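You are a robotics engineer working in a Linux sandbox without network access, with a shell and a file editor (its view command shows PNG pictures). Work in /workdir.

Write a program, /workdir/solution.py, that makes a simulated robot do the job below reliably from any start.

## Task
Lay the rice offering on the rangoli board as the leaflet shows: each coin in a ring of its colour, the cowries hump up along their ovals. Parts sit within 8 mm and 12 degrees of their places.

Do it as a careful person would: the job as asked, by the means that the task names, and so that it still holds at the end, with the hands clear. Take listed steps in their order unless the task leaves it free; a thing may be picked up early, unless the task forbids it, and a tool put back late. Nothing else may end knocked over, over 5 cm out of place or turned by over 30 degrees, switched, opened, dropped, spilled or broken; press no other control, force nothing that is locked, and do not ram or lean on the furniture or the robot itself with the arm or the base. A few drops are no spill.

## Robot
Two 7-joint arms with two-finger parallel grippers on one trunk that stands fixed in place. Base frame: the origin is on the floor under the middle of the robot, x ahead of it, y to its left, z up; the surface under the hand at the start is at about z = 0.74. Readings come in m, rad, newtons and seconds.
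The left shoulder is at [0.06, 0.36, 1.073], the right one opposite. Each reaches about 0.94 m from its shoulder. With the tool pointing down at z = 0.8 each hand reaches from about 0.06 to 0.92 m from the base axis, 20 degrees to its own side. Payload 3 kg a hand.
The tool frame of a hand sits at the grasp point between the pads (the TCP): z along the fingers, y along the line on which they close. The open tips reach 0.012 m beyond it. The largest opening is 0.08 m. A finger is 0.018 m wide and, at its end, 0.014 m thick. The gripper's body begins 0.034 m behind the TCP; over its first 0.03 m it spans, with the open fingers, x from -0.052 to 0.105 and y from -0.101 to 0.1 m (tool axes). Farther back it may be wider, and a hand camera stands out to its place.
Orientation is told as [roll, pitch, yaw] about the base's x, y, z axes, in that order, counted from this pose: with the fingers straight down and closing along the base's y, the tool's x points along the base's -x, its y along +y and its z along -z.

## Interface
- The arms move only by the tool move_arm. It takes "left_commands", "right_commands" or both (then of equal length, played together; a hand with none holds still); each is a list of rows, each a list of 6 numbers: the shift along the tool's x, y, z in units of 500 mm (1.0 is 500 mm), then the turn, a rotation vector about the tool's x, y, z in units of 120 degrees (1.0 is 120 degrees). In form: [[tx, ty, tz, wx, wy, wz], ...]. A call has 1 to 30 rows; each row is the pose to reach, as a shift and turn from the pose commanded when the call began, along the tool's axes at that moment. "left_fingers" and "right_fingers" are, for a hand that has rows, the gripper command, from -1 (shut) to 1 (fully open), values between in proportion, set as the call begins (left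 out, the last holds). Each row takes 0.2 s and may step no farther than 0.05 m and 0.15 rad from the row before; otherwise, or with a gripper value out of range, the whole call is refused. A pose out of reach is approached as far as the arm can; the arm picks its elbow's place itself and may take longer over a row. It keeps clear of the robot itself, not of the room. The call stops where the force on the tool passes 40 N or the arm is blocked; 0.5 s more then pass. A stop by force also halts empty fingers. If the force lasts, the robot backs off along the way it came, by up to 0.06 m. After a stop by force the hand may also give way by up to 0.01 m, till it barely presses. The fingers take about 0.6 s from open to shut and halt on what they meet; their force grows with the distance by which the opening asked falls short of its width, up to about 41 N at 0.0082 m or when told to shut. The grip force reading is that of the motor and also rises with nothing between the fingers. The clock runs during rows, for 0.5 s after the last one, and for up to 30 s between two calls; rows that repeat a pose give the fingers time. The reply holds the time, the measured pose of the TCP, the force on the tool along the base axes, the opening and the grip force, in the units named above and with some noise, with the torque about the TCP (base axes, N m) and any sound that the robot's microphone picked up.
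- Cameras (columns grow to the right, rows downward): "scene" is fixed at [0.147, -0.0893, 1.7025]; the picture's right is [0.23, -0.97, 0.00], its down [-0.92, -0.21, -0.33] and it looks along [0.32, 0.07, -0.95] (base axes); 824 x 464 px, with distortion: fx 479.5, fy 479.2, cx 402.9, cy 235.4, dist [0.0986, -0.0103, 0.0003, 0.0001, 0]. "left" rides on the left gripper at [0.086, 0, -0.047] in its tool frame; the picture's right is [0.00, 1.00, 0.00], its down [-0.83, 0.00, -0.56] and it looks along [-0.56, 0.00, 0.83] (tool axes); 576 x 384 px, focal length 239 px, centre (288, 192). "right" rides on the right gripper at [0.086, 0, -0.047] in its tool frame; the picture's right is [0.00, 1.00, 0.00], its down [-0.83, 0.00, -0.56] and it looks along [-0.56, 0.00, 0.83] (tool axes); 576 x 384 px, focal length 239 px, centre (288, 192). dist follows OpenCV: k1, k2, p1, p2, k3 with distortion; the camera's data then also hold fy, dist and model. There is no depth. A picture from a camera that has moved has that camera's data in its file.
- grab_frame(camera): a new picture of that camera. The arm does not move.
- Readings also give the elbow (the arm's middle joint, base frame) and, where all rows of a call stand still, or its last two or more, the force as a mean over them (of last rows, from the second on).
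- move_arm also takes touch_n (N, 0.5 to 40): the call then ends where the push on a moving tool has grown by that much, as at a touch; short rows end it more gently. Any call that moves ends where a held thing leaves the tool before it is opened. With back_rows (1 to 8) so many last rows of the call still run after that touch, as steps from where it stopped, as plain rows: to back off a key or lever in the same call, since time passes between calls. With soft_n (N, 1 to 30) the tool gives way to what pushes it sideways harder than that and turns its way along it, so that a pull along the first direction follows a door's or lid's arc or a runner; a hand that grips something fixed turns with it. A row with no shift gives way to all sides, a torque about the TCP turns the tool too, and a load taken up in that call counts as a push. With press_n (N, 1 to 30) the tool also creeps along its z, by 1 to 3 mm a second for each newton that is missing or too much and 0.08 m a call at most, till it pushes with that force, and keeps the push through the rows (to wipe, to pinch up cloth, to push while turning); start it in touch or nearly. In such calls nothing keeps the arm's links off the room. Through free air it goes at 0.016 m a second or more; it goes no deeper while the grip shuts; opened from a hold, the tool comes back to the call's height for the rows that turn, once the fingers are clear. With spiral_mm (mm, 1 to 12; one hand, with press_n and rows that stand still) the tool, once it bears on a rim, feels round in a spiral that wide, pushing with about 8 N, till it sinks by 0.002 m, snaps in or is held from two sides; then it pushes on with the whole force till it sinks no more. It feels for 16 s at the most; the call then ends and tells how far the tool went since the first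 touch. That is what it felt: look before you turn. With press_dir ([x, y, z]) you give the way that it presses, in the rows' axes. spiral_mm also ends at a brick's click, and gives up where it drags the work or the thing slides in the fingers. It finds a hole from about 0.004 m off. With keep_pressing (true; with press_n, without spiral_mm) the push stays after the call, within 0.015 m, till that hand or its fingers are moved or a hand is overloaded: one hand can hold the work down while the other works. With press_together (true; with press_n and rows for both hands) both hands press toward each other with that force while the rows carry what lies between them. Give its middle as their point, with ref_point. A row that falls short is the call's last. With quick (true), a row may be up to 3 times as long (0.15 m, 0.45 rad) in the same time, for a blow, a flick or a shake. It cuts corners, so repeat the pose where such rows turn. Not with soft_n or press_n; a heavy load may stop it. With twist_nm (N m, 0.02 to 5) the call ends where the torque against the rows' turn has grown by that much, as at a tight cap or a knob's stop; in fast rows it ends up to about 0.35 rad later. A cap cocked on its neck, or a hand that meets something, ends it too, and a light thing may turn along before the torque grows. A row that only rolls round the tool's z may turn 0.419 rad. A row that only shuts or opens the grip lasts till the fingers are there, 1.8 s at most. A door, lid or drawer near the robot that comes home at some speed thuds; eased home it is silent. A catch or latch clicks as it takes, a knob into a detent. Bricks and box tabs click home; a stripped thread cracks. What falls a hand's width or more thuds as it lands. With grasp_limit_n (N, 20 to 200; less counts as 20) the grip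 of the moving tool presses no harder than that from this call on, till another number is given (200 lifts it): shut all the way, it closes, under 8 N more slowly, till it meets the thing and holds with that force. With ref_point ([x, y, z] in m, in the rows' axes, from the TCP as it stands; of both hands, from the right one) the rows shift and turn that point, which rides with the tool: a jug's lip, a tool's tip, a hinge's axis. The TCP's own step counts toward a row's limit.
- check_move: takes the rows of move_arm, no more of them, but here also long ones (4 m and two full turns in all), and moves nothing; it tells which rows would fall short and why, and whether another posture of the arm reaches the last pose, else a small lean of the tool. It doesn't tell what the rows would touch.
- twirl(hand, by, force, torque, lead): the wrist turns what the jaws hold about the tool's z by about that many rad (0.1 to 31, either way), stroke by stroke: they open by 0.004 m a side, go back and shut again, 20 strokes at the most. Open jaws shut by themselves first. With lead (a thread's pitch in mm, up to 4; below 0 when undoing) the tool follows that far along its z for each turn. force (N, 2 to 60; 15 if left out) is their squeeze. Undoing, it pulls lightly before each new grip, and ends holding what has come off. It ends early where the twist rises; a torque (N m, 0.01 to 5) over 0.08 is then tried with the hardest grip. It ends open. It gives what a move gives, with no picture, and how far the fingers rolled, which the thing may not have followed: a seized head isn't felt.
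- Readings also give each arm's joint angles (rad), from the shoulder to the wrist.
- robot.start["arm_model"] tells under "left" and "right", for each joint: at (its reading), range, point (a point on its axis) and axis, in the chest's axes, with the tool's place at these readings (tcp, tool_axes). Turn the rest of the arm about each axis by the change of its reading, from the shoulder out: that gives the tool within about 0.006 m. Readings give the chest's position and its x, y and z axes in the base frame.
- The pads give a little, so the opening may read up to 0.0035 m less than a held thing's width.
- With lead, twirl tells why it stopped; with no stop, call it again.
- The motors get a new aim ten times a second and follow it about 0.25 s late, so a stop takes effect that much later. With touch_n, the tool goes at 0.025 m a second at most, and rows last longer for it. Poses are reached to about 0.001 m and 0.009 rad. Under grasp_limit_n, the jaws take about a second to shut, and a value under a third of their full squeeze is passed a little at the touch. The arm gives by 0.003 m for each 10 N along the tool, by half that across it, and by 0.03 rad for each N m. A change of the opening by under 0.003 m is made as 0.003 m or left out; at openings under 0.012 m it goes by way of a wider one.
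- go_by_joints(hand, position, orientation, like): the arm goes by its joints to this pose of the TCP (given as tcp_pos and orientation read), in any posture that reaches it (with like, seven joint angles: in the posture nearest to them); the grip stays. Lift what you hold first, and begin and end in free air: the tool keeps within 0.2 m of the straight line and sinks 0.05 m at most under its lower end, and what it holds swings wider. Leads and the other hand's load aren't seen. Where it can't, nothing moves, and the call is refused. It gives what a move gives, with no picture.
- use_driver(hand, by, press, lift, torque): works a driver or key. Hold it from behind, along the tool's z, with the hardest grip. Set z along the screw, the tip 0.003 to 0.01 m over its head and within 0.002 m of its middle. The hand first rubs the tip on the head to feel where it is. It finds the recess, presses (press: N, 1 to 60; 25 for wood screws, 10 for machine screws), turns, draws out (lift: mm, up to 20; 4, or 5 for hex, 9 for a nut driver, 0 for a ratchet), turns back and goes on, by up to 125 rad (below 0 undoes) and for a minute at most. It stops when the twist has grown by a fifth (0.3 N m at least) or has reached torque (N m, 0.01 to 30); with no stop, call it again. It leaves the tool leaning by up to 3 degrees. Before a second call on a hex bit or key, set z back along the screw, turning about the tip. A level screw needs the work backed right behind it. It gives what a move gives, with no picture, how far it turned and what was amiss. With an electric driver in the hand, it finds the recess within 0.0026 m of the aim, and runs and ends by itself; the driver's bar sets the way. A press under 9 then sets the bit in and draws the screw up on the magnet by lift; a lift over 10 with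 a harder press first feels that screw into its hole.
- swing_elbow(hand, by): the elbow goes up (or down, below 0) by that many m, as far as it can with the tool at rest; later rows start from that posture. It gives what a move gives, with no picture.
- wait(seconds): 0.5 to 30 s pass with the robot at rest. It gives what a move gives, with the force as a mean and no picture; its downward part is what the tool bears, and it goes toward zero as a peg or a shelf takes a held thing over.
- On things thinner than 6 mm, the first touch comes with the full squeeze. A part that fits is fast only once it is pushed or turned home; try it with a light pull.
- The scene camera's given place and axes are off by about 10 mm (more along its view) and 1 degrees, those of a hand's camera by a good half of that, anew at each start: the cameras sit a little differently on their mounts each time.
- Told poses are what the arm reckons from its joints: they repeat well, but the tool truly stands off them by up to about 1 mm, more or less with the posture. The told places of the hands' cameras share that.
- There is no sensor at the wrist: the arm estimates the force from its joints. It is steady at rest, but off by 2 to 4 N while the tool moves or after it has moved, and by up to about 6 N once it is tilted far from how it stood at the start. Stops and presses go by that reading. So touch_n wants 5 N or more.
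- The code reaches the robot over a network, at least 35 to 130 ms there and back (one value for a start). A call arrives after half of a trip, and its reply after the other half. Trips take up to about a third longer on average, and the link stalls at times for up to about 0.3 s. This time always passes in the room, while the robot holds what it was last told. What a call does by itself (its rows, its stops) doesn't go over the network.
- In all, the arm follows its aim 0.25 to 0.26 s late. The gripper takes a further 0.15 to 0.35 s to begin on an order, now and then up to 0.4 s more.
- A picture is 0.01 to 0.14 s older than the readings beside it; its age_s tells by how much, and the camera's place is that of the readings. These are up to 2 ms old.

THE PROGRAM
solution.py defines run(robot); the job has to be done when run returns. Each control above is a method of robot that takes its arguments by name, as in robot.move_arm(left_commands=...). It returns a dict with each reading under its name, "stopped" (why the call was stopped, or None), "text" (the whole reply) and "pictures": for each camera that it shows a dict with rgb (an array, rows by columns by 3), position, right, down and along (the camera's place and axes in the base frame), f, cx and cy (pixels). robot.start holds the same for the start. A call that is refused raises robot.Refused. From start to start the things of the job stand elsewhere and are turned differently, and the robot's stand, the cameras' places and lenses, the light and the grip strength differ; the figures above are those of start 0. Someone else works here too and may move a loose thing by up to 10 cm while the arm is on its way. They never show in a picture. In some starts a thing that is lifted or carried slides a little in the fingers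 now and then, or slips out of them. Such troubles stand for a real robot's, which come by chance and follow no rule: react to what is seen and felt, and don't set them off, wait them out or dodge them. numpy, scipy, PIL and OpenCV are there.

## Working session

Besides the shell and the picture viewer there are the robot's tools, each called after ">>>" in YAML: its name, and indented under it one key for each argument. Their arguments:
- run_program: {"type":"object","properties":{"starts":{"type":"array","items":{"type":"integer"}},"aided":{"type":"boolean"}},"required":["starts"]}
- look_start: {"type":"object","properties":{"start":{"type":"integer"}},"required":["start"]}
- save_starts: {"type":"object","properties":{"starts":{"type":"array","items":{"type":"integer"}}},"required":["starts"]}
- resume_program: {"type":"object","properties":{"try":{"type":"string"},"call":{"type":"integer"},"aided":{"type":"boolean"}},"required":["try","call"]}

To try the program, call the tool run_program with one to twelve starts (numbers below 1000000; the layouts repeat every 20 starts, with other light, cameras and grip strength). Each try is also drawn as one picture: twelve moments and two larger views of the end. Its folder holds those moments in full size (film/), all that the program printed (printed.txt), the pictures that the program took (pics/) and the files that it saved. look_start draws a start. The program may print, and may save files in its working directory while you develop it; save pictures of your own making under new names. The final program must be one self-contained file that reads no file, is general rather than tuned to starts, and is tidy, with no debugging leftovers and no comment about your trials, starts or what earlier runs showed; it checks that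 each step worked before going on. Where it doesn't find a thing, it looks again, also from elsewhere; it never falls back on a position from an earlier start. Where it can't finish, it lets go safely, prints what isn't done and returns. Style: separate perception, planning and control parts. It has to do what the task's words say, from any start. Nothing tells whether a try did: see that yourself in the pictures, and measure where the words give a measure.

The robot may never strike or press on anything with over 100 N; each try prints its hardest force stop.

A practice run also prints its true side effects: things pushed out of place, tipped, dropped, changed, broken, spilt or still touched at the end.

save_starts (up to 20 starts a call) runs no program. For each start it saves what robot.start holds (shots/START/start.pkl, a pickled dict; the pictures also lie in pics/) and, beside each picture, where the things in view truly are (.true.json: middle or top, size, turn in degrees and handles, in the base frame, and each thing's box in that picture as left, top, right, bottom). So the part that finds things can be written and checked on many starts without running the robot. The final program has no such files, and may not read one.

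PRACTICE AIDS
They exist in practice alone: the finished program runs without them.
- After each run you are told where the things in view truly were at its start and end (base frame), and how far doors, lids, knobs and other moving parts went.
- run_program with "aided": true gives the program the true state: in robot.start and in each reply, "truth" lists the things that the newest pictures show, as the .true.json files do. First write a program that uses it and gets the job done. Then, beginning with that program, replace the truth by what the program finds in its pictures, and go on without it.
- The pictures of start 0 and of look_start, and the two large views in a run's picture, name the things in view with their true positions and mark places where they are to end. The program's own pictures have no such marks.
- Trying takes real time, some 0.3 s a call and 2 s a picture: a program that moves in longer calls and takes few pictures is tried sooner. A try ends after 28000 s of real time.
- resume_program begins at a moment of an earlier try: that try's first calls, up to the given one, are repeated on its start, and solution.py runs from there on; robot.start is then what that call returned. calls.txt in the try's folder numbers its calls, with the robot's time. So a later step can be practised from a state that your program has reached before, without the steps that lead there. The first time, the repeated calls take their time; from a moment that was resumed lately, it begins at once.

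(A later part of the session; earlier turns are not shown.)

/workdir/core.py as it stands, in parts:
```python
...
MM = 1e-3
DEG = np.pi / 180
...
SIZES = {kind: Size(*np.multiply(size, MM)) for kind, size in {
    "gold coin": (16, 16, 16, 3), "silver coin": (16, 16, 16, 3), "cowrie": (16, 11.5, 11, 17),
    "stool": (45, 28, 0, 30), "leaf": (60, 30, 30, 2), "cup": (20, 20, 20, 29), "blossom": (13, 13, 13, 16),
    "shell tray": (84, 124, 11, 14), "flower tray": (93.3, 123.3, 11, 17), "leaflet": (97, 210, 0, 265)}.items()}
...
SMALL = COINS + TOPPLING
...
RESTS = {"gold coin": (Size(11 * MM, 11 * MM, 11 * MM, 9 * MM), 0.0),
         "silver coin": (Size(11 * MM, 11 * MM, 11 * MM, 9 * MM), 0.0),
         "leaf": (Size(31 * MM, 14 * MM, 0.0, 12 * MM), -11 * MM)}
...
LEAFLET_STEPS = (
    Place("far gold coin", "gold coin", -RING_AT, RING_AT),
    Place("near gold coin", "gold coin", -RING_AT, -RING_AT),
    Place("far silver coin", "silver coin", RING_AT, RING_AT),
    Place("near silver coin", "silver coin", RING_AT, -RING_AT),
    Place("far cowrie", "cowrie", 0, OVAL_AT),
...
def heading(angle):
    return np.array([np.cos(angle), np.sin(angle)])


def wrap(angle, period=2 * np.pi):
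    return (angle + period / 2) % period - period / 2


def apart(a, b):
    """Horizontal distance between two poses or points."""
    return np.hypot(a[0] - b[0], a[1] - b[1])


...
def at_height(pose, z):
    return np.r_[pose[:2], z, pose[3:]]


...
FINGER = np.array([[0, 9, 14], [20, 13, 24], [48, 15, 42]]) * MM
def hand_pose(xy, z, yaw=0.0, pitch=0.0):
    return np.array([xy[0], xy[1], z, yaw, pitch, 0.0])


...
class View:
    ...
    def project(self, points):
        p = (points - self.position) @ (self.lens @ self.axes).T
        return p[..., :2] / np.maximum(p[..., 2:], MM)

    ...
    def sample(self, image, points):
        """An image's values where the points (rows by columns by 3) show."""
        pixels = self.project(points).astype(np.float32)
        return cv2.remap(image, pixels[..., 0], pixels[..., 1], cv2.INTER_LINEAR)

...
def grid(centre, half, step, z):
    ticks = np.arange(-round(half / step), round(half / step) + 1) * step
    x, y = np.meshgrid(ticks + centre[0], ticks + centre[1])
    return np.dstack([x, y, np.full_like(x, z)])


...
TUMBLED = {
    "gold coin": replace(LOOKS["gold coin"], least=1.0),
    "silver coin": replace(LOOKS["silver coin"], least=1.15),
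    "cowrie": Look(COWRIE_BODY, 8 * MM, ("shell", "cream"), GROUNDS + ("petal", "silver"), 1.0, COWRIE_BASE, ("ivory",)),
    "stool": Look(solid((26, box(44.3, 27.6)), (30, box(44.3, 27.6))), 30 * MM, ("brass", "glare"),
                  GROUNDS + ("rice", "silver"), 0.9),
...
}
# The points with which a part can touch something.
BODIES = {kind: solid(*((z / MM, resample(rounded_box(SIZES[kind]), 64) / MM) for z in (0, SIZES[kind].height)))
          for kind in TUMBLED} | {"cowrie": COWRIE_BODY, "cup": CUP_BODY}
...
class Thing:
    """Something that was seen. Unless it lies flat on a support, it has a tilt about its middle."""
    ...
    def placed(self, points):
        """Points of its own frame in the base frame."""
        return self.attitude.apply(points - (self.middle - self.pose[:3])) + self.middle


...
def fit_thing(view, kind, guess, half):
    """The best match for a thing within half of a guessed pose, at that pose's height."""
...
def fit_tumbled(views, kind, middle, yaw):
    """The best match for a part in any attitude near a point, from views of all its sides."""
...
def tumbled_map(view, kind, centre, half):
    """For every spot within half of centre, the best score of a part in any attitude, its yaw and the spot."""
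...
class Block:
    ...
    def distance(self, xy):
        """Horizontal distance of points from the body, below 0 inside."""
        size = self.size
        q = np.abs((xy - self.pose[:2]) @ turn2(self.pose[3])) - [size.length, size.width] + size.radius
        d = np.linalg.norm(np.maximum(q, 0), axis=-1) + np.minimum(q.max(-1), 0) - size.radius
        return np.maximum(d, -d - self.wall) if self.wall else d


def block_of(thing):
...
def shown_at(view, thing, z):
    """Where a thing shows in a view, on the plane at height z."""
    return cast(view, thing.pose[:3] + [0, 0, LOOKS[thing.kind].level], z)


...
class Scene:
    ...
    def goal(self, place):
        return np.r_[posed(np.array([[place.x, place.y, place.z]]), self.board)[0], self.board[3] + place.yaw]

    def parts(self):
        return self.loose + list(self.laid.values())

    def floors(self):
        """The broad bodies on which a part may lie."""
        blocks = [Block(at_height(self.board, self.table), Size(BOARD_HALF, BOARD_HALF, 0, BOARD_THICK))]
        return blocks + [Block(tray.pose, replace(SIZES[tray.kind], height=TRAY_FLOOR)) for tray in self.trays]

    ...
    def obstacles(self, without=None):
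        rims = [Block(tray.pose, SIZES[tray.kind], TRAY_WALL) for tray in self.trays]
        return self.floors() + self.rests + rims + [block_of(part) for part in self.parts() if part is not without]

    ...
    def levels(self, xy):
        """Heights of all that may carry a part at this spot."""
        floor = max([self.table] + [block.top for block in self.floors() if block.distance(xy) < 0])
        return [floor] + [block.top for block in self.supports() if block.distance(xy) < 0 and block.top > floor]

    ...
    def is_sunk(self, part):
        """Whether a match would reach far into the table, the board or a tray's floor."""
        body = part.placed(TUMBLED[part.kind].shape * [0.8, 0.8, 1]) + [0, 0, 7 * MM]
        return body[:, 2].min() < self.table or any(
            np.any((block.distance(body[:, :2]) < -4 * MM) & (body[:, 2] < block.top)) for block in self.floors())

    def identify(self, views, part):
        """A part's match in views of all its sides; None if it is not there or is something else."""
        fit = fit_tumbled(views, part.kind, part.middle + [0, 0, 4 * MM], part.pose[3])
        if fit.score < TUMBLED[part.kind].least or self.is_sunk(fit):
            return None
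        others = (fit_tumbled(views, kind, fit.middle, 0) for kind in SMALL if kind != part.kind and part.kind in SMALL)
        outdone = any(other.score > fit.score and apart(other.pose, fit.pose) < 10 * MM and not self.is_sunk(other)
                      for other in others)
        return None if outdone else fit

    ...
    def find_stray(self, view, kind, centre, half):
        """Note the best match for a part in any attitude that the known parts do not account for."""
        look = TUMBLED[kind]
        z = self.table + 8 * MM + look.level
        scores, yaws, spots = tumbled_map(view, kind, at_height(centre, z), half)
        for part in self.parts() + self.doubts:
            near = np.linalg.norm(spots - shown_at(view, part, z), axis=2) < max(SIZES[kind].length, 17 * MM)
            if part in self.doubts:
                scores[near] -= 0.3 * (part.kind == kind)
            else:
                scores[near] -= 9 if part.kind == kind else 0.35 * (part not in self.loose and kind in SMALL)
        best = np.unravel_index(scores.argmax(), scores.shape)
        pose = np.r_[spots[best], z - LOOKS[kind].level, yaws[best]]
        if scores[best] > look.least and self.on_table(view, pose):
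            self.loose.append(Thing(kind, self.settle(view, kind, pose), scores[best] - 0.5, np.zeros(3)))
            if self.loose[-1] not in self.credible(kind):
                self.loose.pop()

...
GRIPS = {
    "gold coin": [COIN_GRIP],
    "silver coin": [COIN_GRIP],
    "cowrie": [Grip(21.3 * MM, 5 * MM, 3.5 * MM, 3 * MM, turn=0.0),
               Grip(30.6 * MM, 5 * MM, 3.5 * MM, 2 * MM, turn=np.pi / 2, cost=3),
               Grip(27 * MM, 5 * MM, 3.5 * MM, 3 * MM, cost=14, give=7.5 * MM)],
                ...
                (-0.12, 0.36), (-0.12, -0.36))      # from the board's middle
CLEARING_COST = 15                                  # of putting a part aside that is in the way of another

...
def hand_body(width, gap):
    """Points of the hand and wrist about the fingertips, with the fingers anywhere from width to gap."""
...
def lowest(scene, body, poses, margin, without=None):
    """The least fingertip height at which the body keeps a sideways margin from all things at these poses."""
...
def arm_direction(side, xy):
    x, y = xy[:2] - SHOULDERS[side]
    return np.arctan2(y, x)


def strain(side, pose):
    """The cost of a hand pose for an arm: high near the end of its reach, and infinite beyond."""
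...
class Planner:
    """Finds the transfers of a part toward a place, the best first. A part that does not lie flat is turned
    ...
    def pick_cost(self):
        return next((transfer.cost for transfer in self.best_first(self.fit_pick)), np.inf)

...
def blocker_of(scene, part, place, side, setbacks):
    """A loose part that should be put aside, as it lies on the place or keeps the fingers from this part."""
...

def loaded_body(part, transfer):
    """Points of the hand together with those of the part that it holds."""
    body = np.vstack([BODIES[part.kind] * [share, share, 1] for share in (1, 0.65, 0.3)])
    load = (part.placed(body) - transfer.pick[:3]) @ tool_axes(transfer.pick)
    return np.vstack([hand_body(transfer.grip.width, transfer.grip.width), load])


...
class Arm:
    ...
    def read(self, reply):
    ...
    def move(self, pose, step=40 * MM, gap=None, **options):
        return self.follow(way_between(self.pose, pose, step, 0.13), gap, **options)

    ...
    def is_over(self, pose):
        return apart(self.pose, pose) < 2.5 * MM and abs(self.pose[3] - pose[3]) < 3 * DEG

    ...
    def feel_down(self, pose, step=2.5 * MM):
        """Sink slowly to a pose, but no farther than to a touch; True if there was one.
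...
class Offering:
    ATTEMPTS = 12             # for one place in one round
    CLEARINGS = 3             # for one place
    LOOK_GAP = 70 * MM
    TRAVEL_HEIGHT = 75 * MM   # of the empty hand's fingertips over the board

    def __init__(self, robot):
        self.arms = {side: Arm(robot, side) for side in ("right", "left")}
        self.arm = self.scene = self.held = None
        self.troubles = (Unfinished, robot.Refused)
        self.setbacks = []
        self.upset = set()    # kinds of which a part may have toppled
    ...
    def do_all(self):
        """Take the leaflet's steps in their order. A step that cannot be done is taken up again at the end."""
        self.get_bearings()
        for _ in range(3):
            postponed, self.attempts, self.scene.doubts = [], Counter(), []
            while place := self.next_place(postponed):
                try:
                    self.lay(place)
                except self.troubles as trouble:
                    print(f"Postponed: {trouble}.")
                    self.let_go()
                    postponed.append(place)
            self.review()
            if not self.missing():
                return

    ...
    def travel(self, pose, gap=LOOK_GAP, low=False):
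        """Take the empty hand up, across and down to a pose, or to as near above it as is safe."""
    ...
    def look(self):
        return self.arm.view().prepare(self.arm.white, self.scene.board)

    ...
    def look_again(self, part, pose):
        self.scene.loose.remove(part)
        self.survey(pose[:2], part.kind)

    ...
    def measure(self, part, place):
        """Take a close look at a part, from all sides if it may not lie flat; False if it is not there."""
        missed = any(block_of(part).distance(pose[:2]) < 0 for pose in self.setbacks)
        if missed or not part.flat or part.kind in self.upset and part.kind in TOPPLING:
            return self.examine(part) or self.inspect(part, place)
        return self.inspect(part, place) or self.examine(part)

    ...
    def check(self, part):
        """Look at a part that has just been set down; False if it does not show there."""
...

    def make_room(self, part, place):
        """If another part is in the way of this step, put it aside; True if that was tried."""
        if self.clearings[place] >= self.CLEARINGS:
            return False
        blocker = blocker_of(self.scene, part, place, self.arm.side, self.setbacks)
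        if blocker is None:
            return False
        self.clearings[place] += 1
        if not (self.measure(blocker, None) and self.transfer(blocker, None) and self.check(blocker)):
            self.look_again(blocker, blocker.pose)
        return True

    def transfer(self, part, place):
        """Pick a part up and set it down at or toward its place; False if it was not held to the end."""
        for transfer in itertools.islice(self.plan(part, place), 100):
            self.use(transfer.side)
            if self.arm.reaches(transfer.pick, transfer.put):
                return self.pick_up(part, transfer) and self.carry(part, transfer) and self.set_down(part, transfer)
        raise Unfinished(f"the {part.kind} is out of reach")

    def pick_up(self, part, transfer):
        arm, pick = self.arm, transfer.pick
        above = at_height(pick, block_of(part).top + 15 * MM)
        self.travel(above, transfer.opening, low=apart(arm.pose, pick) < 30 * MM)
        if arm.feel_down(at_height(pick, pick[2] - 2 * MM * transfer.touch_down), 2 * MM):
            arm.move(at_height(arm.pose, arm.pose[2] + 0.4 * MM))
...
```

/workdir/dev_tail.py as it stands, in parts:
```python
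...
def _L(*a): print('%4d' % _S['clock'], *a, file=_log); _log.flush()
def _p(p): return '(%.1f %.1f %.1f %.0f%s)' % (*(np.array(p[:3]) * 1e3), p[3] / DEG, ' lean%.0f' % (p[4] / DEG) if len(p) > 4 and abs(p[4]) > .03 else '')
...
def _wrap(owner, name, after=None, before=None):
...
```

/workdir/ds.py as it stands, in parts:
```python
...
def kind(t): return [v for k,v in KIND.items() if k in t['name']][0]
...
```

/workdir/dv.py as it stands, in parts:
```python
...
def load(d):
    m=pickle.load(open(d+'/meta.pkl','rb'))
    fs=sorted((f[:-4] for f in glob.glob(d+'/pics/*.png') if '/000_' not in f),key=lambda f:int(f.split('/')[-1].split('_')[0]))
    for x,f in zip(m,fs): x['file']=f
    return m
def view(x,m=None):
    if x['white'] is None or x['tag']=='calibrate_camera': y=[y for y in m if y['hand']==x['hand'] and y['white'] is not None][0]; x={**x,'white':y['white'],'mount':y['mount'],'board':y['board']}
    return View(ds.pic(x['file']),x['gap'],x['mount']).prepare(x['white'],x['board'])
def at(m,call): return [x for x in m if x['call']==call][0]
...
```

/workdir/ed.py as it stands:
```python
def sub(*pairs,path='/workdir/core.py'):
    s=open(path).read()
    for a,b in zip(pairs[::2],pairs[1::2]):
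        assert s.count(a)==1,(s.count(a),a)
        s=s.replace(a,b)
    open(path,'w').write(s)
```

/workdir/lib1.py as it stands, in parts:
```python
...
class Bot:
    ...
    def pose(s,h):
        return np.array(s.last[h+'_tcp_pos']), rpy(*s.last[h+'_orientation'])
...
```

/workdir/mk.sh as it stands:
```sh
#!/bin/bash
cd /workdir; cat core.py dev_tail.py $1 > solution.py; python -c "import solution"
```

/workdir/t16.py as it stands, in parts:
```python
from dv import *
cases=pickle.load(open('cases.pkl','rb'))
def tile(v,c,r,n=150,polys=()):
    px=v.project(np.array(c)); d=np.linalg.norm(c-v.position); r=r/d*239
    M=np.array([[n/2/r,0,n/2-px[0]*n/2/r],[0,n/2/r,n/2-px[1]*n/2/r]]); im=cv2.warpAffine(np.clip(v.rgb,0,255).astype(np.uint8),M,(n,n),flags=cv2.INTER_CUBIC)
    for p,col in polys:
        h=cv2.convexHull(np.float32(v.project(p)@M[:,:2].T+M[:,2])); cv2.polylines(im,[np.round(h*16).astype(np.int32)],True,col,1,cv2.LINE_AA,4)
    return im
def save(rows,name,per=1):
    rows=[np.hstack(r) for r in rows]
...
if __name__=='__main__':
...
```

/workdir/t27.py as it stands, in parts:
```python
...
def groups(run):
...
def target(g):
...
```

```bash
cd /workdir && cat > sh.sh <<'E'
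#!/bin/bash
# short event list of runs
for d in runs/$1*; do echo "#### $d"; grep "DROP\|examine\|plan\|accept\|FAILED\|LOST\|BLOCKER\|inspect False\|limit" $d/log.txt | sed -n '/DROP\|LOST\|FAILED/,$p' | sed 's/(\([0-9.-]* \)\{3\}/(/g; s/| err.* z[0-9]*//; s/open [0-9]* //; s/#[0-9]* //; s/gap .*N//' | cut -c1-80 | tr -s ' ' | tr '\n' ';'; echo; done
E
chmod +x sh.sh; ./sh.sh 035; python - <<'E'
import pickle,glob
for d in sorted(glob.glob('runs/034_start12[345]')+glob.glob('runs/035*')):
    T=pickle.load(open(d+'/meta.pkl','rb'))[-1]['truth']; print(d,[(t['kind'][:3],round(t['tilt'])) for t in T if t['kind'] in('cup','blossom')])
E
```

```text
#### runs/035_start120
 158 DROP cup (-31) (-32); 158 carry LOST (-32) ; 187 examine cup NONE; 198 inspect False (89) TILT 84; 220 examine cup NONE; 233 inspect False (0) TILT 84; 255 examine cup NONE; 264 inspect False (0) TILT 84; 285 examine cup NONE; 294 inspect False (0) TILT 84; 328 examine cup (-2) tilt 86 @-2 1.44 TILT 84; 328 plan right (88 lean-16) (180 lean68) cost 7.9 ; 401 examine cup (90) tilt 4 @23 1.45 ; 401 accept [1.1 0. ]; 428 plan right (45) (87) cost 2.6 ; 443 DROP blossom (65) (70); 443 carry LOST (70) ; 469 examine blossom (-134) tilt 178 @113 2.07 TILT 180; 469 plan right (98 lean-16) (183 lean58) cost 115.5 ; 553 examine blossom NONE; 561 inspect False (104) TILT 180; 582 examine blossom (72) tilt 176 @36 2.06 TILT 180; 582 plan right (186 lean-28) (180 lean68) cost 106.7 ; 655 examine blossom NONE; 662 inspect False (-176) TILT 180; 683 examine blossom (-120) tilt 174 @120 1.60 TILT 180; 683 plan right (-0 lean-34) (-90 lean76) cost 81.6 ; 788 examine blossom NONE; 796 inspect False (88) ; 821 examine blossom (-2) tilt 7 @-156 1.43 ; 821 plan right (90) (92) cost 0.6 ; 875 accept [0.3 0. ]; 896 examine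 blossom (93) tilt 16 @-128 1.50 ; 896 plan right (90) (87) cost 8.9 ; 942 DROP blossom (89) (89); 942 carry LOST (89) ; 971 examine blossom (-0) tilt 9 @-36 1.48 ; 971 plan right (90) (91) cost 0.6 ;1017 accept [1.2 0. ];
#### runs/035_start121
 147 DROP cup (-49 lean-6) (-51 lean-6); 147 carry LOST (-51 lean-6) ; 178 examine cup (-5) tilt 89 @55 1.30 TILT 84; 178 plan right (145 lean-22) (140 lean68) cost 11.8 ; 242 examine cup (-9) tilt 6 @12 1.54 ; 242 accept [2. 0.]; 263 plan right (45) (79) cost 2.5 ; 278 DROP blossom (62) (67); 278 carry LOST (67) ; 303 examine blossom (-57) tilt 177 @152 2.11 TILT 180; 303 plan right (92 lean-16) (181 lean58) cost 115.9 ; 390 examine blossom (100) tilt 26 @-180 1.41 ; 390 plan right (90) (71 lean-22) cost 2.5 ; 475 examine blossom NONE; 483 accept [1.6 0. ]; 504 examine blossom (90) tilt 15 @-98 1.53 ; 504 plan right (60) (51) cost 8.3 ; 556 DROP blossom (53) (53); 556 carry LOST (53) ; 579 examine blossom (3) tilt 12 @-14 1.30 ; 579 plan right (75) (63) cost 2.4 ; 644 accept [0.9 0. ];
#### runs/035_start122
 155 DROP cup (-49 lean-6) (-47 lean-6); 155 carry LOST (-47 lean-6) ; 178 examine cup (-16) tilt 166 @-129 1.38 TILT 161; 178 plan right (-39 lean-22) (-13 lean58) cost 56.5 ; 258 examine cup (-2) tilt 86 @-102 1.55 TILT 84; 258 plan right (-12 lean-22) (36 lean58) cost 6.9 ; 326 examine cup (46) tilt 1 @46 1.47 ; 326 accept [0.7 0. ]; 352 plan right (30) (89) cost 1.5 ; 368 carry LOST (30) ; 392 examine blossom (79) tilt 27 @76 1.38 TILT 28; 392 plan right (-14 lean30) (88) cost 9.0 ; 439 DROP blossom (26 lean18) (35 lean16); 439 carry LOST (35 lean16) ; 466 examine blossom (-5) tilt 96 @116 1.58 TILT 90; 466 plan right (26 lean46) (77 lean-34) cost 116.6 ; 512 pick FAILED (27 lean46) ; 538 examine blossom (-7) tilt 94 @113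 1.58 TILT 90; 538 plan right (83 lean10) (1 lean-34) cost 120.0 ; 582 pick FAILED (83 lean10) ; 616 examine blossom (-6) tilt 91 @114 1.56 TILT 90; 616 plan right (84 lean10) (-13 lean-28) cost 130.6 ; 660 pick FAILED (84 lean10) ; 685 examine blossom (-5) tilt 91 @115 1.58 TILT 90; 685 plan right (85) (1 lean-34) cost 144.6 ; 728 pick FAILED (85) ; 754 examine blossom (-8) tilt 93 @112 1.58 TILT 90; 754 plan right (22 lean46) (77 lean-34) cost 147.9 ; 800 pick FAILED (23 lean46) ; 824 examine blossom (-5) tilt 97 @115 1.58 TILT 90; 824 plan right (25 lean46) (77 lean-34) cost 152.1 ; 870 pick FAILED (25 lean46) ;
runs/034_start123 [('blo', 0), ('blo', 0), ('cup', 0)]
runs/034_start124 [('blo', 0), ('blo', 0), ('cup', 0)]
runs/034_start125 [('blo', 0), ('blo', 0), ('cup', 0)]
runs/035_start120 [('blo', 0), ('blo', 0), ('cup', 0)]
runs/035_start121 [('blo', 0), ('blo', 0), ('cup', 0)]
runs/035_start122 [('blo', 90), ('blo', 0), ('cup', 0)]
```

```bash
cd /workdir; awk '$1>=466 && $1<=582' runs/035_start122/log.txt | grep -v "SURVEY\|board share\|review" | cut -c1-130; grep -B2 -A1 "limit" runs/035_start121/log.txt | cut -c1-130; cat > t35.py <<'E'
from dv import *
m=load('runs/035_start122'); G=[x for x in m if x['tag']=='examine'][-4:]
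t=[t for t in G[0]['truth'] if t['kind']=='blossom']; c=min(t,key=lambda t:apart(t['centre'],(.411,-.142)))['centre']
ims=[]
for x in G:
    v=view(x); p=v.project(np.array(c)).astype(int); ims.append(cv2.resize(np.clip(v.rgb,0,255).astype(np.uint8)[max(p[1]-60,0):p[1]+60,p[0]-70:p[0]+70],(320,274),interpolation=cv2.INTER_CUBIC))
cv2.imwrite('pics/t35.png',np.hstack(ims)[...,::-1])
E
python t35.py
```

```text
 466   examine #194 blossom (411.5 -142.2 747.1 -5) tilt 96 @116 1.58 | err 0.5 -0.2 z736 TILT 90
 466   plan right (403.6 -146.1 762.1 26 lean46) (507.7 -45.4 797.9 77 lean-34) open 40 cost 116.6 
 509      stop : the force on the tool changed by as much z763.0 F [-1.5, -0.6, -0.8]
 511      stop : the force on the tool changed by as much z762.9 F [-2.7, -1.7, -1.8]
 512   pick FAILED (403.6 -145.6 766.7 27 lean46) gap 40.6 0.1N
 520 == blossom at the leaf's tip (509.6 -37.1 792.2 -89)
 538   examine #214 blossom (411.4 -141.8 746.4 -7) tilt 94 @113 1.58 | err 0.4 0.2 z736 TILT 90
 538   plan right (411.0 -144.8 743.2 83 lean10) (465.8 -74.8 765.9 1 lean-34) open 40 cost 120.0 
 580      stop : the force on the tool changed by as much z751.6 F [-2.7, 0.4, -0.4]
 582      stop : the force on the tool changed by as much z751.6 F [-0.7, 0.1, 0.3]
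 582   pick FAILED (411.0 -144.2 751.8 83 lean10) gap 40.6 0.1N
  27      stop : the force on the tool changed by as much z760.2 F [1.8, -0.6, 1.4]
  29      stop : the force on the tool passed its limit a z760.4 F [1.1, 0.0, 0.6]
  43    fit calibrate_camera #18 leaflet (734.9 -15.3 740.4 -0) 0.53 
```

View /workdir/pics/t35.png

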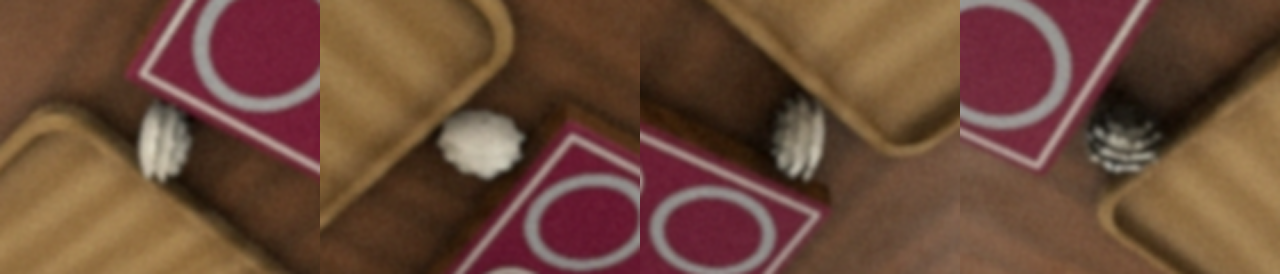

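```bash
cd /workdir && cp core.py v/core_035.py && python - <<'E'
s=open('core.py').read()
def cut(a,b,new):
    global s
    i=s.index(a); j=s.index(b,i); s=s[:i]+new+s[j:]
cut("def loaded_body(part, transfer):","def loaded_body(part, transfer):",'''def free_run(scene, part, direction):
    """How far a part is best pushed one way without running into anything, and how crowded it then lies."""
    body = part.placed(BODIES[part.kind])
    bottom, runs = body[:, 2].min(), [(np.inf, 0.0)]
    walls = [block for block in scene.obstacles(part) if block.top > bottom + 3 * MM]

    def gaps(run):
        return np.array([block.distance(body[:, :2] + run * direction).min() for block in walls])

    allowed = np.minimum(gaps(0), 0) - 2 * MM
    for run in np.arange(1, 24) * 1.5 * MM:
        if np.any(gaps(run) < allowed) or scene.levels(part.pose[:2] + run * direction)[0] < bottom - 10 * MM:
            break
        if run > 8 * MM:
            runs.append((np.maximum(20 - gaps(run) / MM, 0).sum() + 0.1 * run / MM, run))
    return min(runs)


def push_for(scene, part, side, setbacks):
    """The hand poses between which the shut fingertips push a wedged part toward the open, or None."""
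    misses = sum(block_of(part).distance(pose[:2]) < 0 for pose in setbacks)
    if part.kind not in SMALL or Planner(scene, part, None, side, setbacks).pick_cost() + 10 * misses < PUSHING_COST:
        return None
    body, best, push = part.placed(BODIES[part.kind]), np.inf, None
    for angle in np.arange(36) * 10 * DEG:
        direction = heading(angle)
        crowding, run = free_run(scene, part, direction)
        behind = (part.pose[:2] - body[:, :2]) @ direction
        rear_top = body[behind > behind.max() - 6 * MM, 2].max()
        for turn, half in ((0, FINGER[1, 1]), (np.pi / 2, FINGER[1, 2])):
            yaw = arm_direction(side, part.pose) + wrap(angle + turn - arm_direction(side, part.pose), np.pi)
            start = part.pose[:2] - (behind.max() + half) * direction
            end = start + (run + 0.35 * half) * direction
            way = np.linspace(hand_pose(start, 0, yaw), hand_pose(end, 0, yaw), 8)
            way[:, 2] = max(lowest(scene, hand_body(0, 0), way, 1.5 * MM, without=part), body[:, 2].min()) + MM
            depth = (rear_top - way[0, 2]) / MM
            cost = crowding - min(depth, 8) + strain(side, way[0]) + strain(side, way[-1])
            if depth > 1.5 and cost < best:
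                best, push = cost, way[[0, -1]]
    return push


''')
cut("    def make_room(self, part, place):","    def transfer(self, part, place):",'''    def make_room(self, part, place):
        """Put aside a part that is in the way of this step, or free this one if it is wedged; True if tried."""
        scene, side = self.scene, self.arm.side
        if self.clearings[place] >= self.CLEARINGS:
            return False
        if (blocker := blocker_of(scene, part, place, side, self.setbacks)) is not None:
            if not (self.measure(blocker, None) and self.transfer(blocker, None) and self.check(blocker)):
                self.look_again(blocker, blocker.pose)
        elif (way := push_for(scene, part, side, self.setbacks)) is not None:
            self.push(part, *way)
        else:
            return False
        self.clearings[place] += 1
        return True

    def push(self, part, start, end):
        """Push a part from the side, unless the fingertips meet something on their way down beside it."""
        arm = self.arm
        self.travel(at_height(start, block_of(part).top + 15 * MM), gap=2 * MM)
        if arm.is_over(start) and not arm.feel_down(start, 2 * MM):
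            arm.move(end, 3 * MM, touch_n=6)
        self.upset.add(part.kind)
        self.look_again(part, end)

''')
open('core.py','w').write(s)
from ed import sub
sub('''    ATTEMPTS = 12             # for one place in one round
    CLEARINGS = 3             # for one place
''','''    ATTEMPTS, CLEARINGS = 14, 4   # for one place in one round
''','''            postponed, self.attempts, self.scene.doubts = [], Counter(), []
''','''            postponed, self.scene.doubts, self.attempts, self.clearings = [], [], Counter(), Counter()
''','''CLEARING_COST = 15 ''','''PUSHING_COST = 45                                   # of a pick, from which a part is rather pushed elsewhere first
CLEARING_COST = 15 ''')
E
cat >> dev_tail.py <<'E'
_wrap(globals(), 'push_for', lambda r, *a: r is not None and _L('  PUSH', _p(r[0]), _p(r[1])))
_wrap(Arm, 'move', lambda r, a, pose, *x, **k: 'touch_n' in k and _L('     pushed', r, _p(a.pose)))
E
cat > resume_tail.py <<'E'


def _felt(j): j.scene.board[2] = .76; return True
Offering.feel_board = _felt
def _known(r, j):
    sc = j.scene; T = {}
    for x in _meta:
        for t in x['truth'] or []: T[t['kind'], round(t['centre'][0], 2), round(t['centre'][1], 2)] = t
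    T = list(T.values())
    for pl in LEAFLET_STEPS:
        g = sc.goal(pl)
        if any(t['kind'] == pl.kind and apart(t['centre'], g) < .008 for t in T):
            sc.laid[pl] = Thing(pl.kind, g, 1.); sc.loose = [p for p in sc.loose if apart(p.pose, g) > .02]
    sc.rests = [b for b in sc.rests if any(t['kind'] in RESTS and apart(t['centre'], b.pose) < .015 and t['tilt'] < 3 and t['centre'][2] > .752 for t in T)]
    _S['n0'] = len(sc.laid); _S['first'] = _missing(j)[_S['from']:]
_S['from'] = 0
_missing = Offering.missing
_wrap(Offering, 'get_bearings', _known)
def _few(j):
    if j.scene is None or 'n0' not in _S: return _missing(j)
    if len(j.scene.laid) > _S['n0'] or _S.get('gave'): return []
    m = _missing(j); stack = any(p.kind == 'stool' for p in j.scene.laid)
    return [p for p in m if not stack or p in LEAFLET_STEPS[8:]]
Offering.missing = _few
Offering.ATTEMPTS = 7
_wrap(Offering, 'let_go', before=lambda j: _sys._getframe(2).f_code.co_name == 'do_all' and _S.update(gave=True))
E
sed -i 's/BLOCKER\\|/BLOCKER\\|PUSH\\|pushed\\|/; s/DROP\\|LOST\\|FAILED/DROP\\|LOST\\|FAILED\\|PUSH\\|BLOCKER/' sh.sh
cat > t32.py <<'E'
from t16 import *; import time,sys,glob
from multiprocessing import Pool
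S=pickle.load(open('scenes.pkl','rb'))
def one(i):
    sc,part,place,side=S[i]; t0=time.process_time(); t=cases[i]['t']
    d=push_for(sc,part,side,[part.pose]*5)
    return '%d %s t%d %s'%(i,part.kind[:4],t['tilt'],'%s z%.0f'%(np.round((d[1]-d[0])[:2]*1e3).astype(int),d[0][2]*1e3) if d is not None else '-')
if __name__=='__main__':
    print(' | '.join(Pool(2).map(one,[8,40,4,14,18,19,20,27,52,30,41,48,69],1))); print({k:v for k,v in cases[20].items() if k not in('t','views','g')}.keys())
E
time python t32.py; ./mk.sh resume_tail.py; awk '$2>438 && $2<447' runs/035_start122/calls.txt | tr '\n' ';'
```

```text
8 blos t90 [ 27 -23] z761 | 40 blos t90 [42 -7] z762 | 4 cowr t28 [36 -6] z755 | 14 cowr t38 [ 0 33] z755 | 18 cowr t20 [-6 33] z755 | 19 cowr t28 [ 0 36] z755 | 20 cowr t26 [ 0 32] z755 | 27 cowr t127 [17  0] z747 | 52 cowr t26 [ 7 38] z756 | 30 gold t17 [ -9 -15] z751 | 41 gold t18 [13 11] z746 | 48 gold t19 [20 17] z756 | 69 gold t23 [-31  -5] z755
dict_keys(['run', 'survey'])
179 438.2 s move_arm;180 439.6 s move_arm;181 440.8 s move_arm;182 442.8 s move_arm;183 442.9 s grab_frame;
real	0m41.973s
user	1m18.179s
sys	0m0.143s
```

>>> resume_program:
  try: "035_start122"
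  call: 183
  aided: true

```text
start 122: the program ran to its end; ended at 541 s after 42 calls; force stops 0; side effects: none; picture: runs/036_start122/film.png
truly, at the start (base frame, m): painted rangoli board middle [0.509, 0.001, 0.75], turned -89.0 degrees; large gold coin middle [0.377, 0.268, 0.755], turned -91.0 degrees; large gold coin middle [0.481, 0.267, 0.755], turned -91.0 degrees; large silver coin middle [0.533, 0.266, 0.755], turned -91.0 degrees; large silver coin middle [0.429, 0.267, 0.755], turned -91.0 degrees; large money cowrie middle [0.375, 0.197, 0.753], turned -91.0 degrees; large money cowrie middle [0.427, 0.195, 0.753], turned 89.0 degrees; large money cowrie middle [0.479, 0.195, 0.753], turned -91.0 degrees; large money cowrie middle [0.531, 0.193, 0.753], turned 89.0 degrees; double jasmine blossom middle [0.396, -0.256, 0.753], turned -103.0 degrees; double jasmine blossom middle [0.385, -0.303, 0.753], turned -103.0 degrees; oblong brass stool middle [0.54, -0.284, 0.76], turned -103.0 degrees; narrow betel leaf middle [0.469, -0.267, 0.754], turned -103.0 degrees; heaped rice cup middle [0.408, -0.204, 0.759], turned -103.0 degrees; leaf and flower tray middle [0.473, -0.268, 0.748], turned -103.0 degrees; coin and shell tray middle [0.454, 0.231, 0.747], turned -91.0 degrees
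truly, at the end (base frame, m): painted rangoli board middle [0.509, 0.001, 0.75], turned -89.0 degrees; large gold coin middle [0.377, 0.268, 0.755], turned -91.0 degrees; large gold coin middle [0.481, 0.267, 0.755], turned -91.0 degrees; large silver coin middle [0.533, 0.266, 0.755], turned -91.0 degrees; large silver coin middle [0.429, 0.267, 0.755], turned -91.0 degrees; large money cowrie middle [0.375, 0.197, 0.753], turned -91.0 degrees; large money cowrie middle [0.427, 0.195, 0.753], turned 89.0 degrees; large money cowrie middle [0.479, 0.195, 0.753], turned -91.0 degrees; large money cowrie middle [0.531, 0.193, 0.753], turned 89.0 degrees; double jasmine blossom middle [0.411, -0.142, 0.753], turned 112.0 degrees; oblong brass stool middle [0.509, 0.003, 0.775], turned -89.0 degrees; narrow betel leaf middle [0.509, -0.004, 0.787], turned -89.0 degrees; heaped rice cup middle [0.51, 0.002, 0.806], turned 177.0 degrees; leaf and flower tray middle [0.473, -0.268, 0.748], turned -103.0 degrees; coin and shell tray middle [0.454, 0.231, 0.747], turned -91.0 degrees
The offering is laid.
```

```bash
cd /workdir; grep -v "SURVEY\|board share\|tri \|review\|ask " runs/036_start122/log.txt | sed -n '/==/,$p' | cut -c1-130 | head -30; python - <<'E'
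from t16 import *
for i in (4,20,27,52,48,30): print(i,cases[i]['run'],cases[i]['survey']['call'] if isinstance(cases[i]['survey'],dict) else cases[i]['survey'])
E
```

```text
 483 == blossom at the leaf's tip (509.7 -36.9 792.0 -89)
 497    fit inspect #23 blossom (387.1 -302.9 745.0 77) 0.74 | err 2.1 0.1 z745
 499    fit inspect #25 blossom (386.0 -303.2 745.0 77) 0.75 | err 1.0 -0.2 z745
 499   inspect True (386.6 -303.0 745.0 77) | err 1.6 -0.0 z745
 499   plan right (386.6 -303.0 747.4 75) (509.7 -36.9 794.4 89) open 34 cost 6.0 
 514   pick True (386.6 -302.7 747.5 75) gap 25.0 0.8N
 520   carry True (509.1 -36.7 841.9 89) gap 25.0 1.2N
 530   put (509.8 -37.3 794.0 89) gap 36.0
 532    fit check #39 blossom (512.0 -37.7 792.0 91) 0.62 | err 2.0 0.3 z792
 532   accept [2.4 0. ]
 540 END calls 42 cpu 24 missing []
4 022_start78 199
20 022_start80 175
27 022_start81 121
52 022_start84 159
48 022_start84 39
30 022_start82 39
```

```bash
cd /workdir && python - <<'E'
from ed import sub
sub('''    if len(j.scene.laid) > _S['n0'] or _S.get('gave'): return []
    m = _missing(j); stack = any(p.kind == 'stool' for p in j.scene.laid)
    return [p for p in m if not stack or p in LEAFLET_STEPS[8:]]
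''','''    if _S.get('gave'): return []
    m = _missing(j); stack = any(p.kind == 'stool' for p in j.scene.laid)
    m = [p for p in m if not stack or p in LEAFLET_STEPS[8:]]
    if m: _S.setdefault('kind', m[0].kind)
    return [p for p in m if p.kind == _S['kind']]
''',path='resume_tail.py')
E
./mk.sh resume_tail.py; for a in "80 175" "81 121" "84 39"; do set -- $a; grep "^$2 " runs/022_start$1/calls.txt; done
```

```text
175 372.9 s grab_frame
121 237.7 s grab_frame
39 89.7 s grab_frame
```

>>> resume_program:
  try: "035_start122"
  call: 183
  aided: true

```text
start 122: the program ran to its end; ended at 1259 s after 270 calls; force stops 0; side effects: none; picture: runs/037_start122/film.png
truly, at the start (base frame, m): painted rangoli board middle [0.509, 0.001, 0.75], turned -89.0 degrees; large gold coin middle [0.377, 0.268, 0.755], turned -91.0 degrees; large gold coin middle [0.481, 0.267, 0.755], turned -91.0 degrees; large silver coin middle [0.533, 0.266, 0.755], turned -91.0 degrees; large silver coin middle [0.429, 0.267, 0.755], turned -91.0 degrees; large money cowrie middle [0.375, 0.197, 0.753], turned -91.0 degrees; large money cowrie middle [0.427, 0.195, 0.753], turned 89.0 degrees; large money cowrie middle [0.479, 0.195, 0.753], turned -91.0 degrees; large money cowrie middle [0.531, 0.193, 0.753], turned 89.0 degrees; double jasmine blossom middle [0.396, -0.256, 0.753], turned -103.0 degrees; double jasmine blossom middle [0.385, -0.303, 0.753], turned -103.0 degrees; oblong brass stool middle [0.54, -0.284, 0.76], turned -103.0 degrees; narrow betel leaf middle [0.469, -0.267, 0.754], turned -103.0 degrees; heaped rice cup middle [0.408, -0.204, 0.759], turned -103.0 degrees; leaf and flower tray middle [0.473, -0.268,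 0.748], turned -103.0 degrees; coin and shell tray middle [0.454, 0.231, 0.747], turned -91.0 degrees
truly, at the end (base frame, m): painted rangoli board middle [0.509, 0.001, 0.75], turned -89.0 degrees; large gold coin middle [0.377, 0.268, 0.755], turned -91.0 degrees; large gold coin middle [0.481, 0.267, 0.755], turned -91.0 degrees; large silver coin middle [0.533, 0.266, 0.755], turned -91.0 degrees; large silver coin middle [0.429, 0.267, 0.755], turned -91.0 degrees; large money cowrie middle [0.375, 0.197, 0.753], turned -91.0 degrees; large money cowrie middle [0.427, 0.195, 0.753], turned 89.0 degrees; large money cowrie middle [0.479, 0.195, 0.753], turned -91.0 degrees; large money cowrie middle [0.531, 0.193, 0.753], turned 89.0 degrees; double jasmine blossom middle [0.427, -0.05, 0.768], turned -117.0 degrees; oblong brass stool middle [0.509, 0.003, 0.775], turned -89.0 degrees; narrow betel leaf middle [0.509, -0.004, 0.787], turned -89.0 degrees; leaf and flower tray middle [0.473, -0.268, 0.748], turned -103.0 degrees; coin and shell tray middle [0.454, 0.231, 0.747], turned -91.0 degrees
Postponed: no blossom was found.
The offering is laid.
```

```bash
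cd /workdir && ./sh.sh 037; grep "PUSH\|pushed" -A2 runs/037*/log.txt | cut -c1-200 | head -12; tail -1 runs/037*/log.txt
```

```text
#### runs/037_start122
 677 PUSH (100) (100); 727 pushed True (100); 754 examine blossom (43) tilt 178 @-159 1.96 TILT 180; 754 plan right (81 lean-16) (77 lean46) cost 120.5 ; 835 examine blossom (-43) tilt 179 @-10 2.11 TILT 180; 835 plan right (80 lean-34) (-89 lean68) cost 70.4 ; 916 carry LOST (-80 lean63) ; 943 examine blossom (45) tilt 12 @-74 1.28 ; 979 examine blossom (-61) tilt 175 @149 1.43 TILT 180; 979 plan right (29 lean-28) (181 lean76) cost 101.3 ;1097 examine blossom (35) tilt 144 @76 1.26 TILT 90;1097 plan right (166 lean10) (181 lean76) cost 80.7 ;1170 examine blossom NONE;1175 inspect False (50) ;
 677   PUSH (377.0 -148.4 758.0 100) (410.4 -142.5 758.0 100)
 727      pushed True (410.1 -142.7 757.8 100)
 734  SURVEY #98 flower(474.0 -268.9 740.0 77)1.02| err 1.0 -0.9 z740 dyaw -0; shell (454.0 231.2 740.0 89)1.21| err 0.0 0.2 z740 dyaw 0; silver(437.1 -141.3 740.0 0)1.18| err 8.1 -408.3 z754; silver(
 734 == blossom at the leaf's base (508.5 38.9 792.0 -89)
1258 END calls 270 cpu 298 missing []
```

```bash
cd /workdir; awk '$1>=754' runs/037_start122/log.txt | grep -v "board share\|tri \|review\|ask \|stop " | sed 's/flower[^;]*;//; s/shell [^;]*;//; s/\(silver\|gold c\|cowrie\)[^;]*;//g' | tr -s ' ' | cut -c1-175 | head -48
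```

```text
 754 examine #107 blossom (434.7 -141.4 740.1 43) tilt 178 @-159 1.96 | err 0.7 -1.4 z740 TILT 180
 754 plan right (434.6 -142.4 743.0 81 lean-16) (472.8 -273.8 758.5 77 lean46) open 40 cost 120.5 
 802 pick True (434.6 -142.7 743.1 81 lean-16) gap 25.0 0.9N
 807 carry True (473.2 -273.2 777.3 78 lean46) gap 25.0 1.1N
 812 put (473.4 -273.6 763.8 77 lean46) gap 36.0
 815 fit check #123 blossom (471.0 -276.5 745.0 -23) 0.23 UNSEEN | err -1.0 0.5 z757 TILT 180
 815 == blossom at the leaf's base (508.5 38.9 792.0 -89)
 835 examine #132 blossom (472.5 -277.9 756.5 -43) tilt 179 @-10 2.11 | err 0.5 -0.9 z757 TILT 180
 835 plan right (473.1 -274.4 765.4 80 lean-34) (460.0 -74.9 771.4 -89 lean68) open 40 cost 70.4 
 888 pick True (473.3 -274.5 765.2 80 lean-34) gap 25.1 0.4N
 916 carry LOST (467.2 -87.5 782.3 -80 lean63) gap 36.2 0.1N
 923 SURVEY #160 blosso*(470.0 -51.3 760.0 0)1.04| err -1.0 -0.3 z760 TILT 180;
 943 examine #170 blossom (511.5 -38.2 791.4 45) tilt 12 @-74 1.28 | err 1.5 -0.2 z792
 943 == blossom at the leaf's base (508.5 38.9 792.0 -89)
 979 examine #180 blossom (470.8 -52.0 759.4 -61) tilt 175 @149 1.43 | err -0.2 -1.0 z760 TILT 180
 979 plan right (473.7 -50.4 766.1 29 lean-28) (436.7 -50.0 779.7 181 lean76) open 40 cost 101.3 
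1041 pick True (473.6 -50.3 766.0 30 lean-28) gap 25.1 0.4N
1056 carry True (436.5 -49.2 817.8 182 lean76) gap 25.3 0.7N
1063 put (436.6 -50.6 779.4 180 lean76) gap 36.2
1065 fit check #203 blossom (443.2 -51.2 760.0 28) 0.24 UNSEEN | err 2.2 2.8 z755 TILT 90
1065 == blossom at the leaf's base (508.5 38.9 792.0 -89)
1076 twisted [ 126. 34. -139. 155. 26. 54. -34.]
1081 swing None [0.4198, -0.4494, 1.0032] [-16. -26. 2. 156. 1. 50. -15.]
1097 examine #214 blossom (440.7 -53.9 762.6 35) tilt 144 @76 1.26 | err -0.3 0.1 z755 TILT 90
1097 plan right (441.7 -54.1 767.6 166 lean10) (437.8 -50.0 779.7 181 lean76) open 40 cost 80.7 
1138 pick True (441.7 -53.9 767.6 166 lean10) gap 25.1 0.9N
1144 carry True (437.5 -49.6 818.0 180 lean76) gap 25.1 0.9N
1151 put (438.1 -50.4 779.6 182 lean76) gap 36.2
1153 fit check #227 blossom (431.3 -49.1 760.0 50) 0.94 | err 4.3 0.9 z760
1153 == blossom at the leaf's base (508.5 38.9 792.0 -89)
1170 examine #235 blossom NONE
1174 fit inspect #237 blossom (430.6 -49.8 760.0 50) 0.49 | err 3.6 0.2 z760
1175 fit inspect #239 blossom (431.3 -49.9 760.0 50) 0.33 UNSEEN | err 4.3 0.1 z760
1175 inspect False (430.6 -49.8 760.0 50) | err 3.6 0.2 z760
1176 SURVEY #241 
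1176 == blossom at the leaf's base (508.5 38.9 792.0 -89)
1185 SURVEY #244 
1193 SURVEY #247 
1199 SURVEY #249 
1210 SURVEY #252 
1219 SURVEY #255 
1227 SURVEY #258 
1235 SURVEY #261 
1241 SURVEY #264 
1248 SURVEY #267 
1258 END calls 270 cpu 298 missing []
```

```bash
cd /workdir && cat > t36.py <<'E'
from dv import *
m=load('runs/037_start122'); c=np.array([.427,-.05,.768])
G=[x for x in m if x['tag']=='examine'][-4:]; X=G+[at(m,n) for n in (237,239,241,249)]
ims=[]
for x in X:
    v=view(x); p=v.project(c); r=int(.04*239/np.linalg.norm(v.position-c)); ims.append(cv2.resize(cv2.getRectSubPix(np.clip(v.rgb,0,255).astype(np.uint8),(2*r,2*r),tuple(p)),(160,160),interpolation=cv2.INTER_CUBIC))
cv2.imwrite('pics/t36.png',np.hstack(ims)[...,::-1])
V=[view(x) for x in G]
for k in ('blossom','cup','silver coin'):
    f=fit_tumbled(V,k,c+[.003,0,.004],0); print(k,round(f.score,2),np.round((f.middle-c)*1e3),round(np.linalg.norm(f.tilt)/DEG))
for x in X[4:]:
    v=view(x); print(x['call'],round(fit_thing(v,'blossom',np.r_[c[:2],.76,0],.003).score,2),np.round(np.median(v.sample(v.colour,grid(c,.006,.002,c[2])).reshape(-1,3),0),2), round(tumbled_map(v,'blossom',c,.004)[0].max(),2))
E
python t36.py
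```

```text
blossom 1.19 [ 3.  1. -1.] 5
cup 0.44 [ -7.  -0. -12.] 110
silver coin 0.96 [ 2.  3. -5.] 13
237 0.35 [ 0.   -0.03 -0.63] 1.37
239 0.51 [ 0.02  0.01 -0.66] 1.49
241 0.33 [ 0.01 -0.01 -0.46] 1.53
249 0.57 [ 0.04  0.03 -0.69] 1.3
```

View /workdir/pics/t36.png

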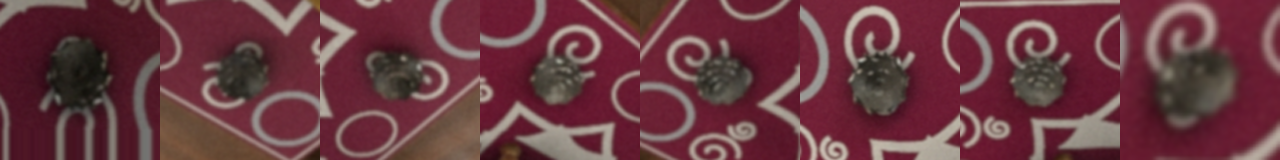

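```bash
cd /workdir && cat > t37.py <<'E'
from t27 import *
def one(a):
    g,k,c,true=a; V=[view(x) for x in g]; sc=Scene(g[0]['board'],None)
    f=fit_tumbled(V,k,c,0.3)
    T=[t for x in g for t in x['truth'] or [] if t['kind'] in GRIPS]
    d,t=min(((np.linalg.norm(f.middle-t['centre']),t) for t in T),key=lambda p:p[0])
    return k,('true' if d<.008 and t['kind']==k else t['kind'] if d<.02 else 'empty'),round(float(f.score),2),bool(sc.is_sunk(f))
if __name__=='__main__':
    cv2.setNumThreads(1); J=[]; rng=np.random.default_rng(0)
    for d in sorted(glob.glob('runs/03[457]_start*')+glob.glob('runs/028_start*')):
        seen=[]
        for g in groups(d[5:]):
            if not any(t['kind'] in GRIPS for x in g for t in x['truth'] or []): continue
            t=target(g); mid=np.mean([x['pose'][:2] for x in g],0); c=np.array(t['centre'])
            if any(apart(mid,s)<.01 for s in seen): continue
            seen.append(mid); sc=Scene(g[0]['board'],None)
            if t['kind']=='blossom' and apart(mid,c)<.025: J.append((g,'blossom',c+[.003,-.002,.003],1))
            if sc.floors()[0].distance(mid)<0.02 and rng.random()<.5:
                xy=mid+.042*heading(rng.uniform(0,7)); J.append((g,'blossom',np.r_[xy,sc.levels(xy)[0]+.012],0))
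    R=Pool(2).map(one,J,1)
    for c in sorted({r[1] for r in R}): print(c,sorted(r[2] for r in R if r[1]==c and not r[3]))
E
time python t37.py
```

```text
cup [0.78]
empty [0.13, 0.33, 0.39, 0.49, 0.55, 0.56, 0.61, 0.63]
silver coin []
true [1.14, 1.15, 1.17, 1.22, 1.31, 1.31, 1.32, 1.33, 1.35, 1.38, 1.4, 1.4, 1.43, 1.45, 1.45, 1.46, 1.48, 1.48, 1.48, 1.5, 1.5, 1.51, 1.51, 1.51, 1.51, 1.51, 1.52, 1.54, 1.54, 1.57, 1.59, 1.59, 1.64, 1.73, 1.93, 2.07, 2.08, 2.08, 2.09, 2.13, 2.15]
real	0m48.663s
user	1m32.943s
sys	0m0.752s
```

```bash
cd /workdir && cat > t38.py <<'E'
from t37 import *
if __name__=='__main__':
    cv2.setNumThreads(1); J=[]; rng=np.random.default_rng(1)
    for d in sorted(glob.glob('runs/03[457]_start*')+glob.glob('runs/02[48]_start*')):
        seen=[]
        for g in groups(d[5:]):
            if not any(t['kind'] in GRIPS for x in g for t in x['truth'] or []): continue
            mid=np.mean([x['pose'][:2] for x in g],0)
            if any(apart(mid,s)<.03 for s in seen): continue
            seen.append(mid); sc=Scene(g[0]['board'],None); T=[t for x in g for t in x['truth'] or [] if t['kind'] in GRIPS]
            for pl in LEAFLET_STEPS[:4]:
                p=sc.goal(pl)
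                if apart(p,mid)<.07 and min(apart(t['centre'],p) for t in T)>.035: J.append((g,pl.kind,p[:3]+[.002,.001,.005],0))
            xy=mid+.045*heading(rng.uniform(0,7)); k=rng.choice(['cowrie','cup','gold coin','silver coin','stool','cowrie','cup'])
            if min(apart(t['centre'],xy) for t in T)>.035: J.append((g,str(k),np.r_[xy,sc.levels(xy)[0]+SIZES[k].height/2+.006],0))
    R=Pool(2).map(one,J,1)
    for k in sorted({r[0] for r in R}): print(k,sorted((r[2],r[1][:4]) for r in R if r[0]==k and r[1]!='true' and not r[3])[::-1][:7],sum(r[0]==k for r in R))
E
time python t38.py
```

```text
cowrie [(0.87, 'cowr'), (0.58, 'empt'), (0.52, 'empt'), (0.5, 'empt'), (0.46, 'empt'), (0.46, 'empt'), (0.46, 'empt')] 44
cup [(0.59, 'silv'), (0.51, 'empt'), (0.49, 'empt'), (0.35, 'empt'), (0.3, 'empt'), (0.28, 'empt'), (0.27, 'empt')] 44
gold coin [(0.65, 'empt'), (0.63, 'empt'), (0.6, 'empt'), (0.54, 'empt'), (0.46, 'empt'), (0.45, 'empt'), (0.45, 'empt')] 29
silver coin [(0.93, 'cup'), (0.85, 'empt'), (0.76, 'empt'), (0.75, 'empt'), (0.74, 'empt'), (0.71, 'empt'), (0.71, 'empt')] 41
stool [(0.55, 'empt'), (0.49, 'empt'), (0.46, 'empt'), (0.45, 'empt'), (0.43, 'gold'), (0.41, 'empt'), (0.41, 'blos')] 25
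real	7m34.129s
user	14m41.157s
sys	0m7.043s
```

```bash
cd /workdir && python - <<'E'
from ed import sub
sub('''        if fit.score < TUMBLED[part.kind].least or self.is_sunk(fit):
''','''        if fit.score < ALL_ROUND_SHARE * TUMBLED[part.kind].least or self.is_sunk(fit):
''','''# The points with which a part can touch something.
''','''ALL_ROUND_SHARE = 0.87   # of those least scores, enough where the views of all sides agree
# The points with which a part can touch something.
''','''        for part in self.parts() + self.doubts:
            near = np.linalg.norm(spots - shown_at(view, part, z), axis=2) < max(SIZES[kind].length, 17 * MM)
            if part in self.doubts:
                scores[near] -= 0.3 * (part.kind == kind)
            else:
                scores[near] -= 9 if part.kind == kind else 0.35 * (part not in self.loose and kind in SMALL)
        best = np.unravel_index(scores.argmax(), scores.shape)
''','''
        def near(part):
            return np.linalg.norm(spots - shown_at(view, part, z), axis=2) < max(SIZES[kind].length, 17 * MM)

        for part in self.parts():
            scores[near(part)] -= 9 if part.kind == kind else 0.35 * (part not in self.loose and kind in SMALL)
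        doubted = sum(near(doubt) for doubt in self.doubts if doubt.kind == kind)
        best = np.unravel_index(np.argmax((scores > look.least) * (scores - 0.3 * doubted)), scores.shape)
''')
E
./mk.sh resume_tail.py
```

```text
(no output)
```

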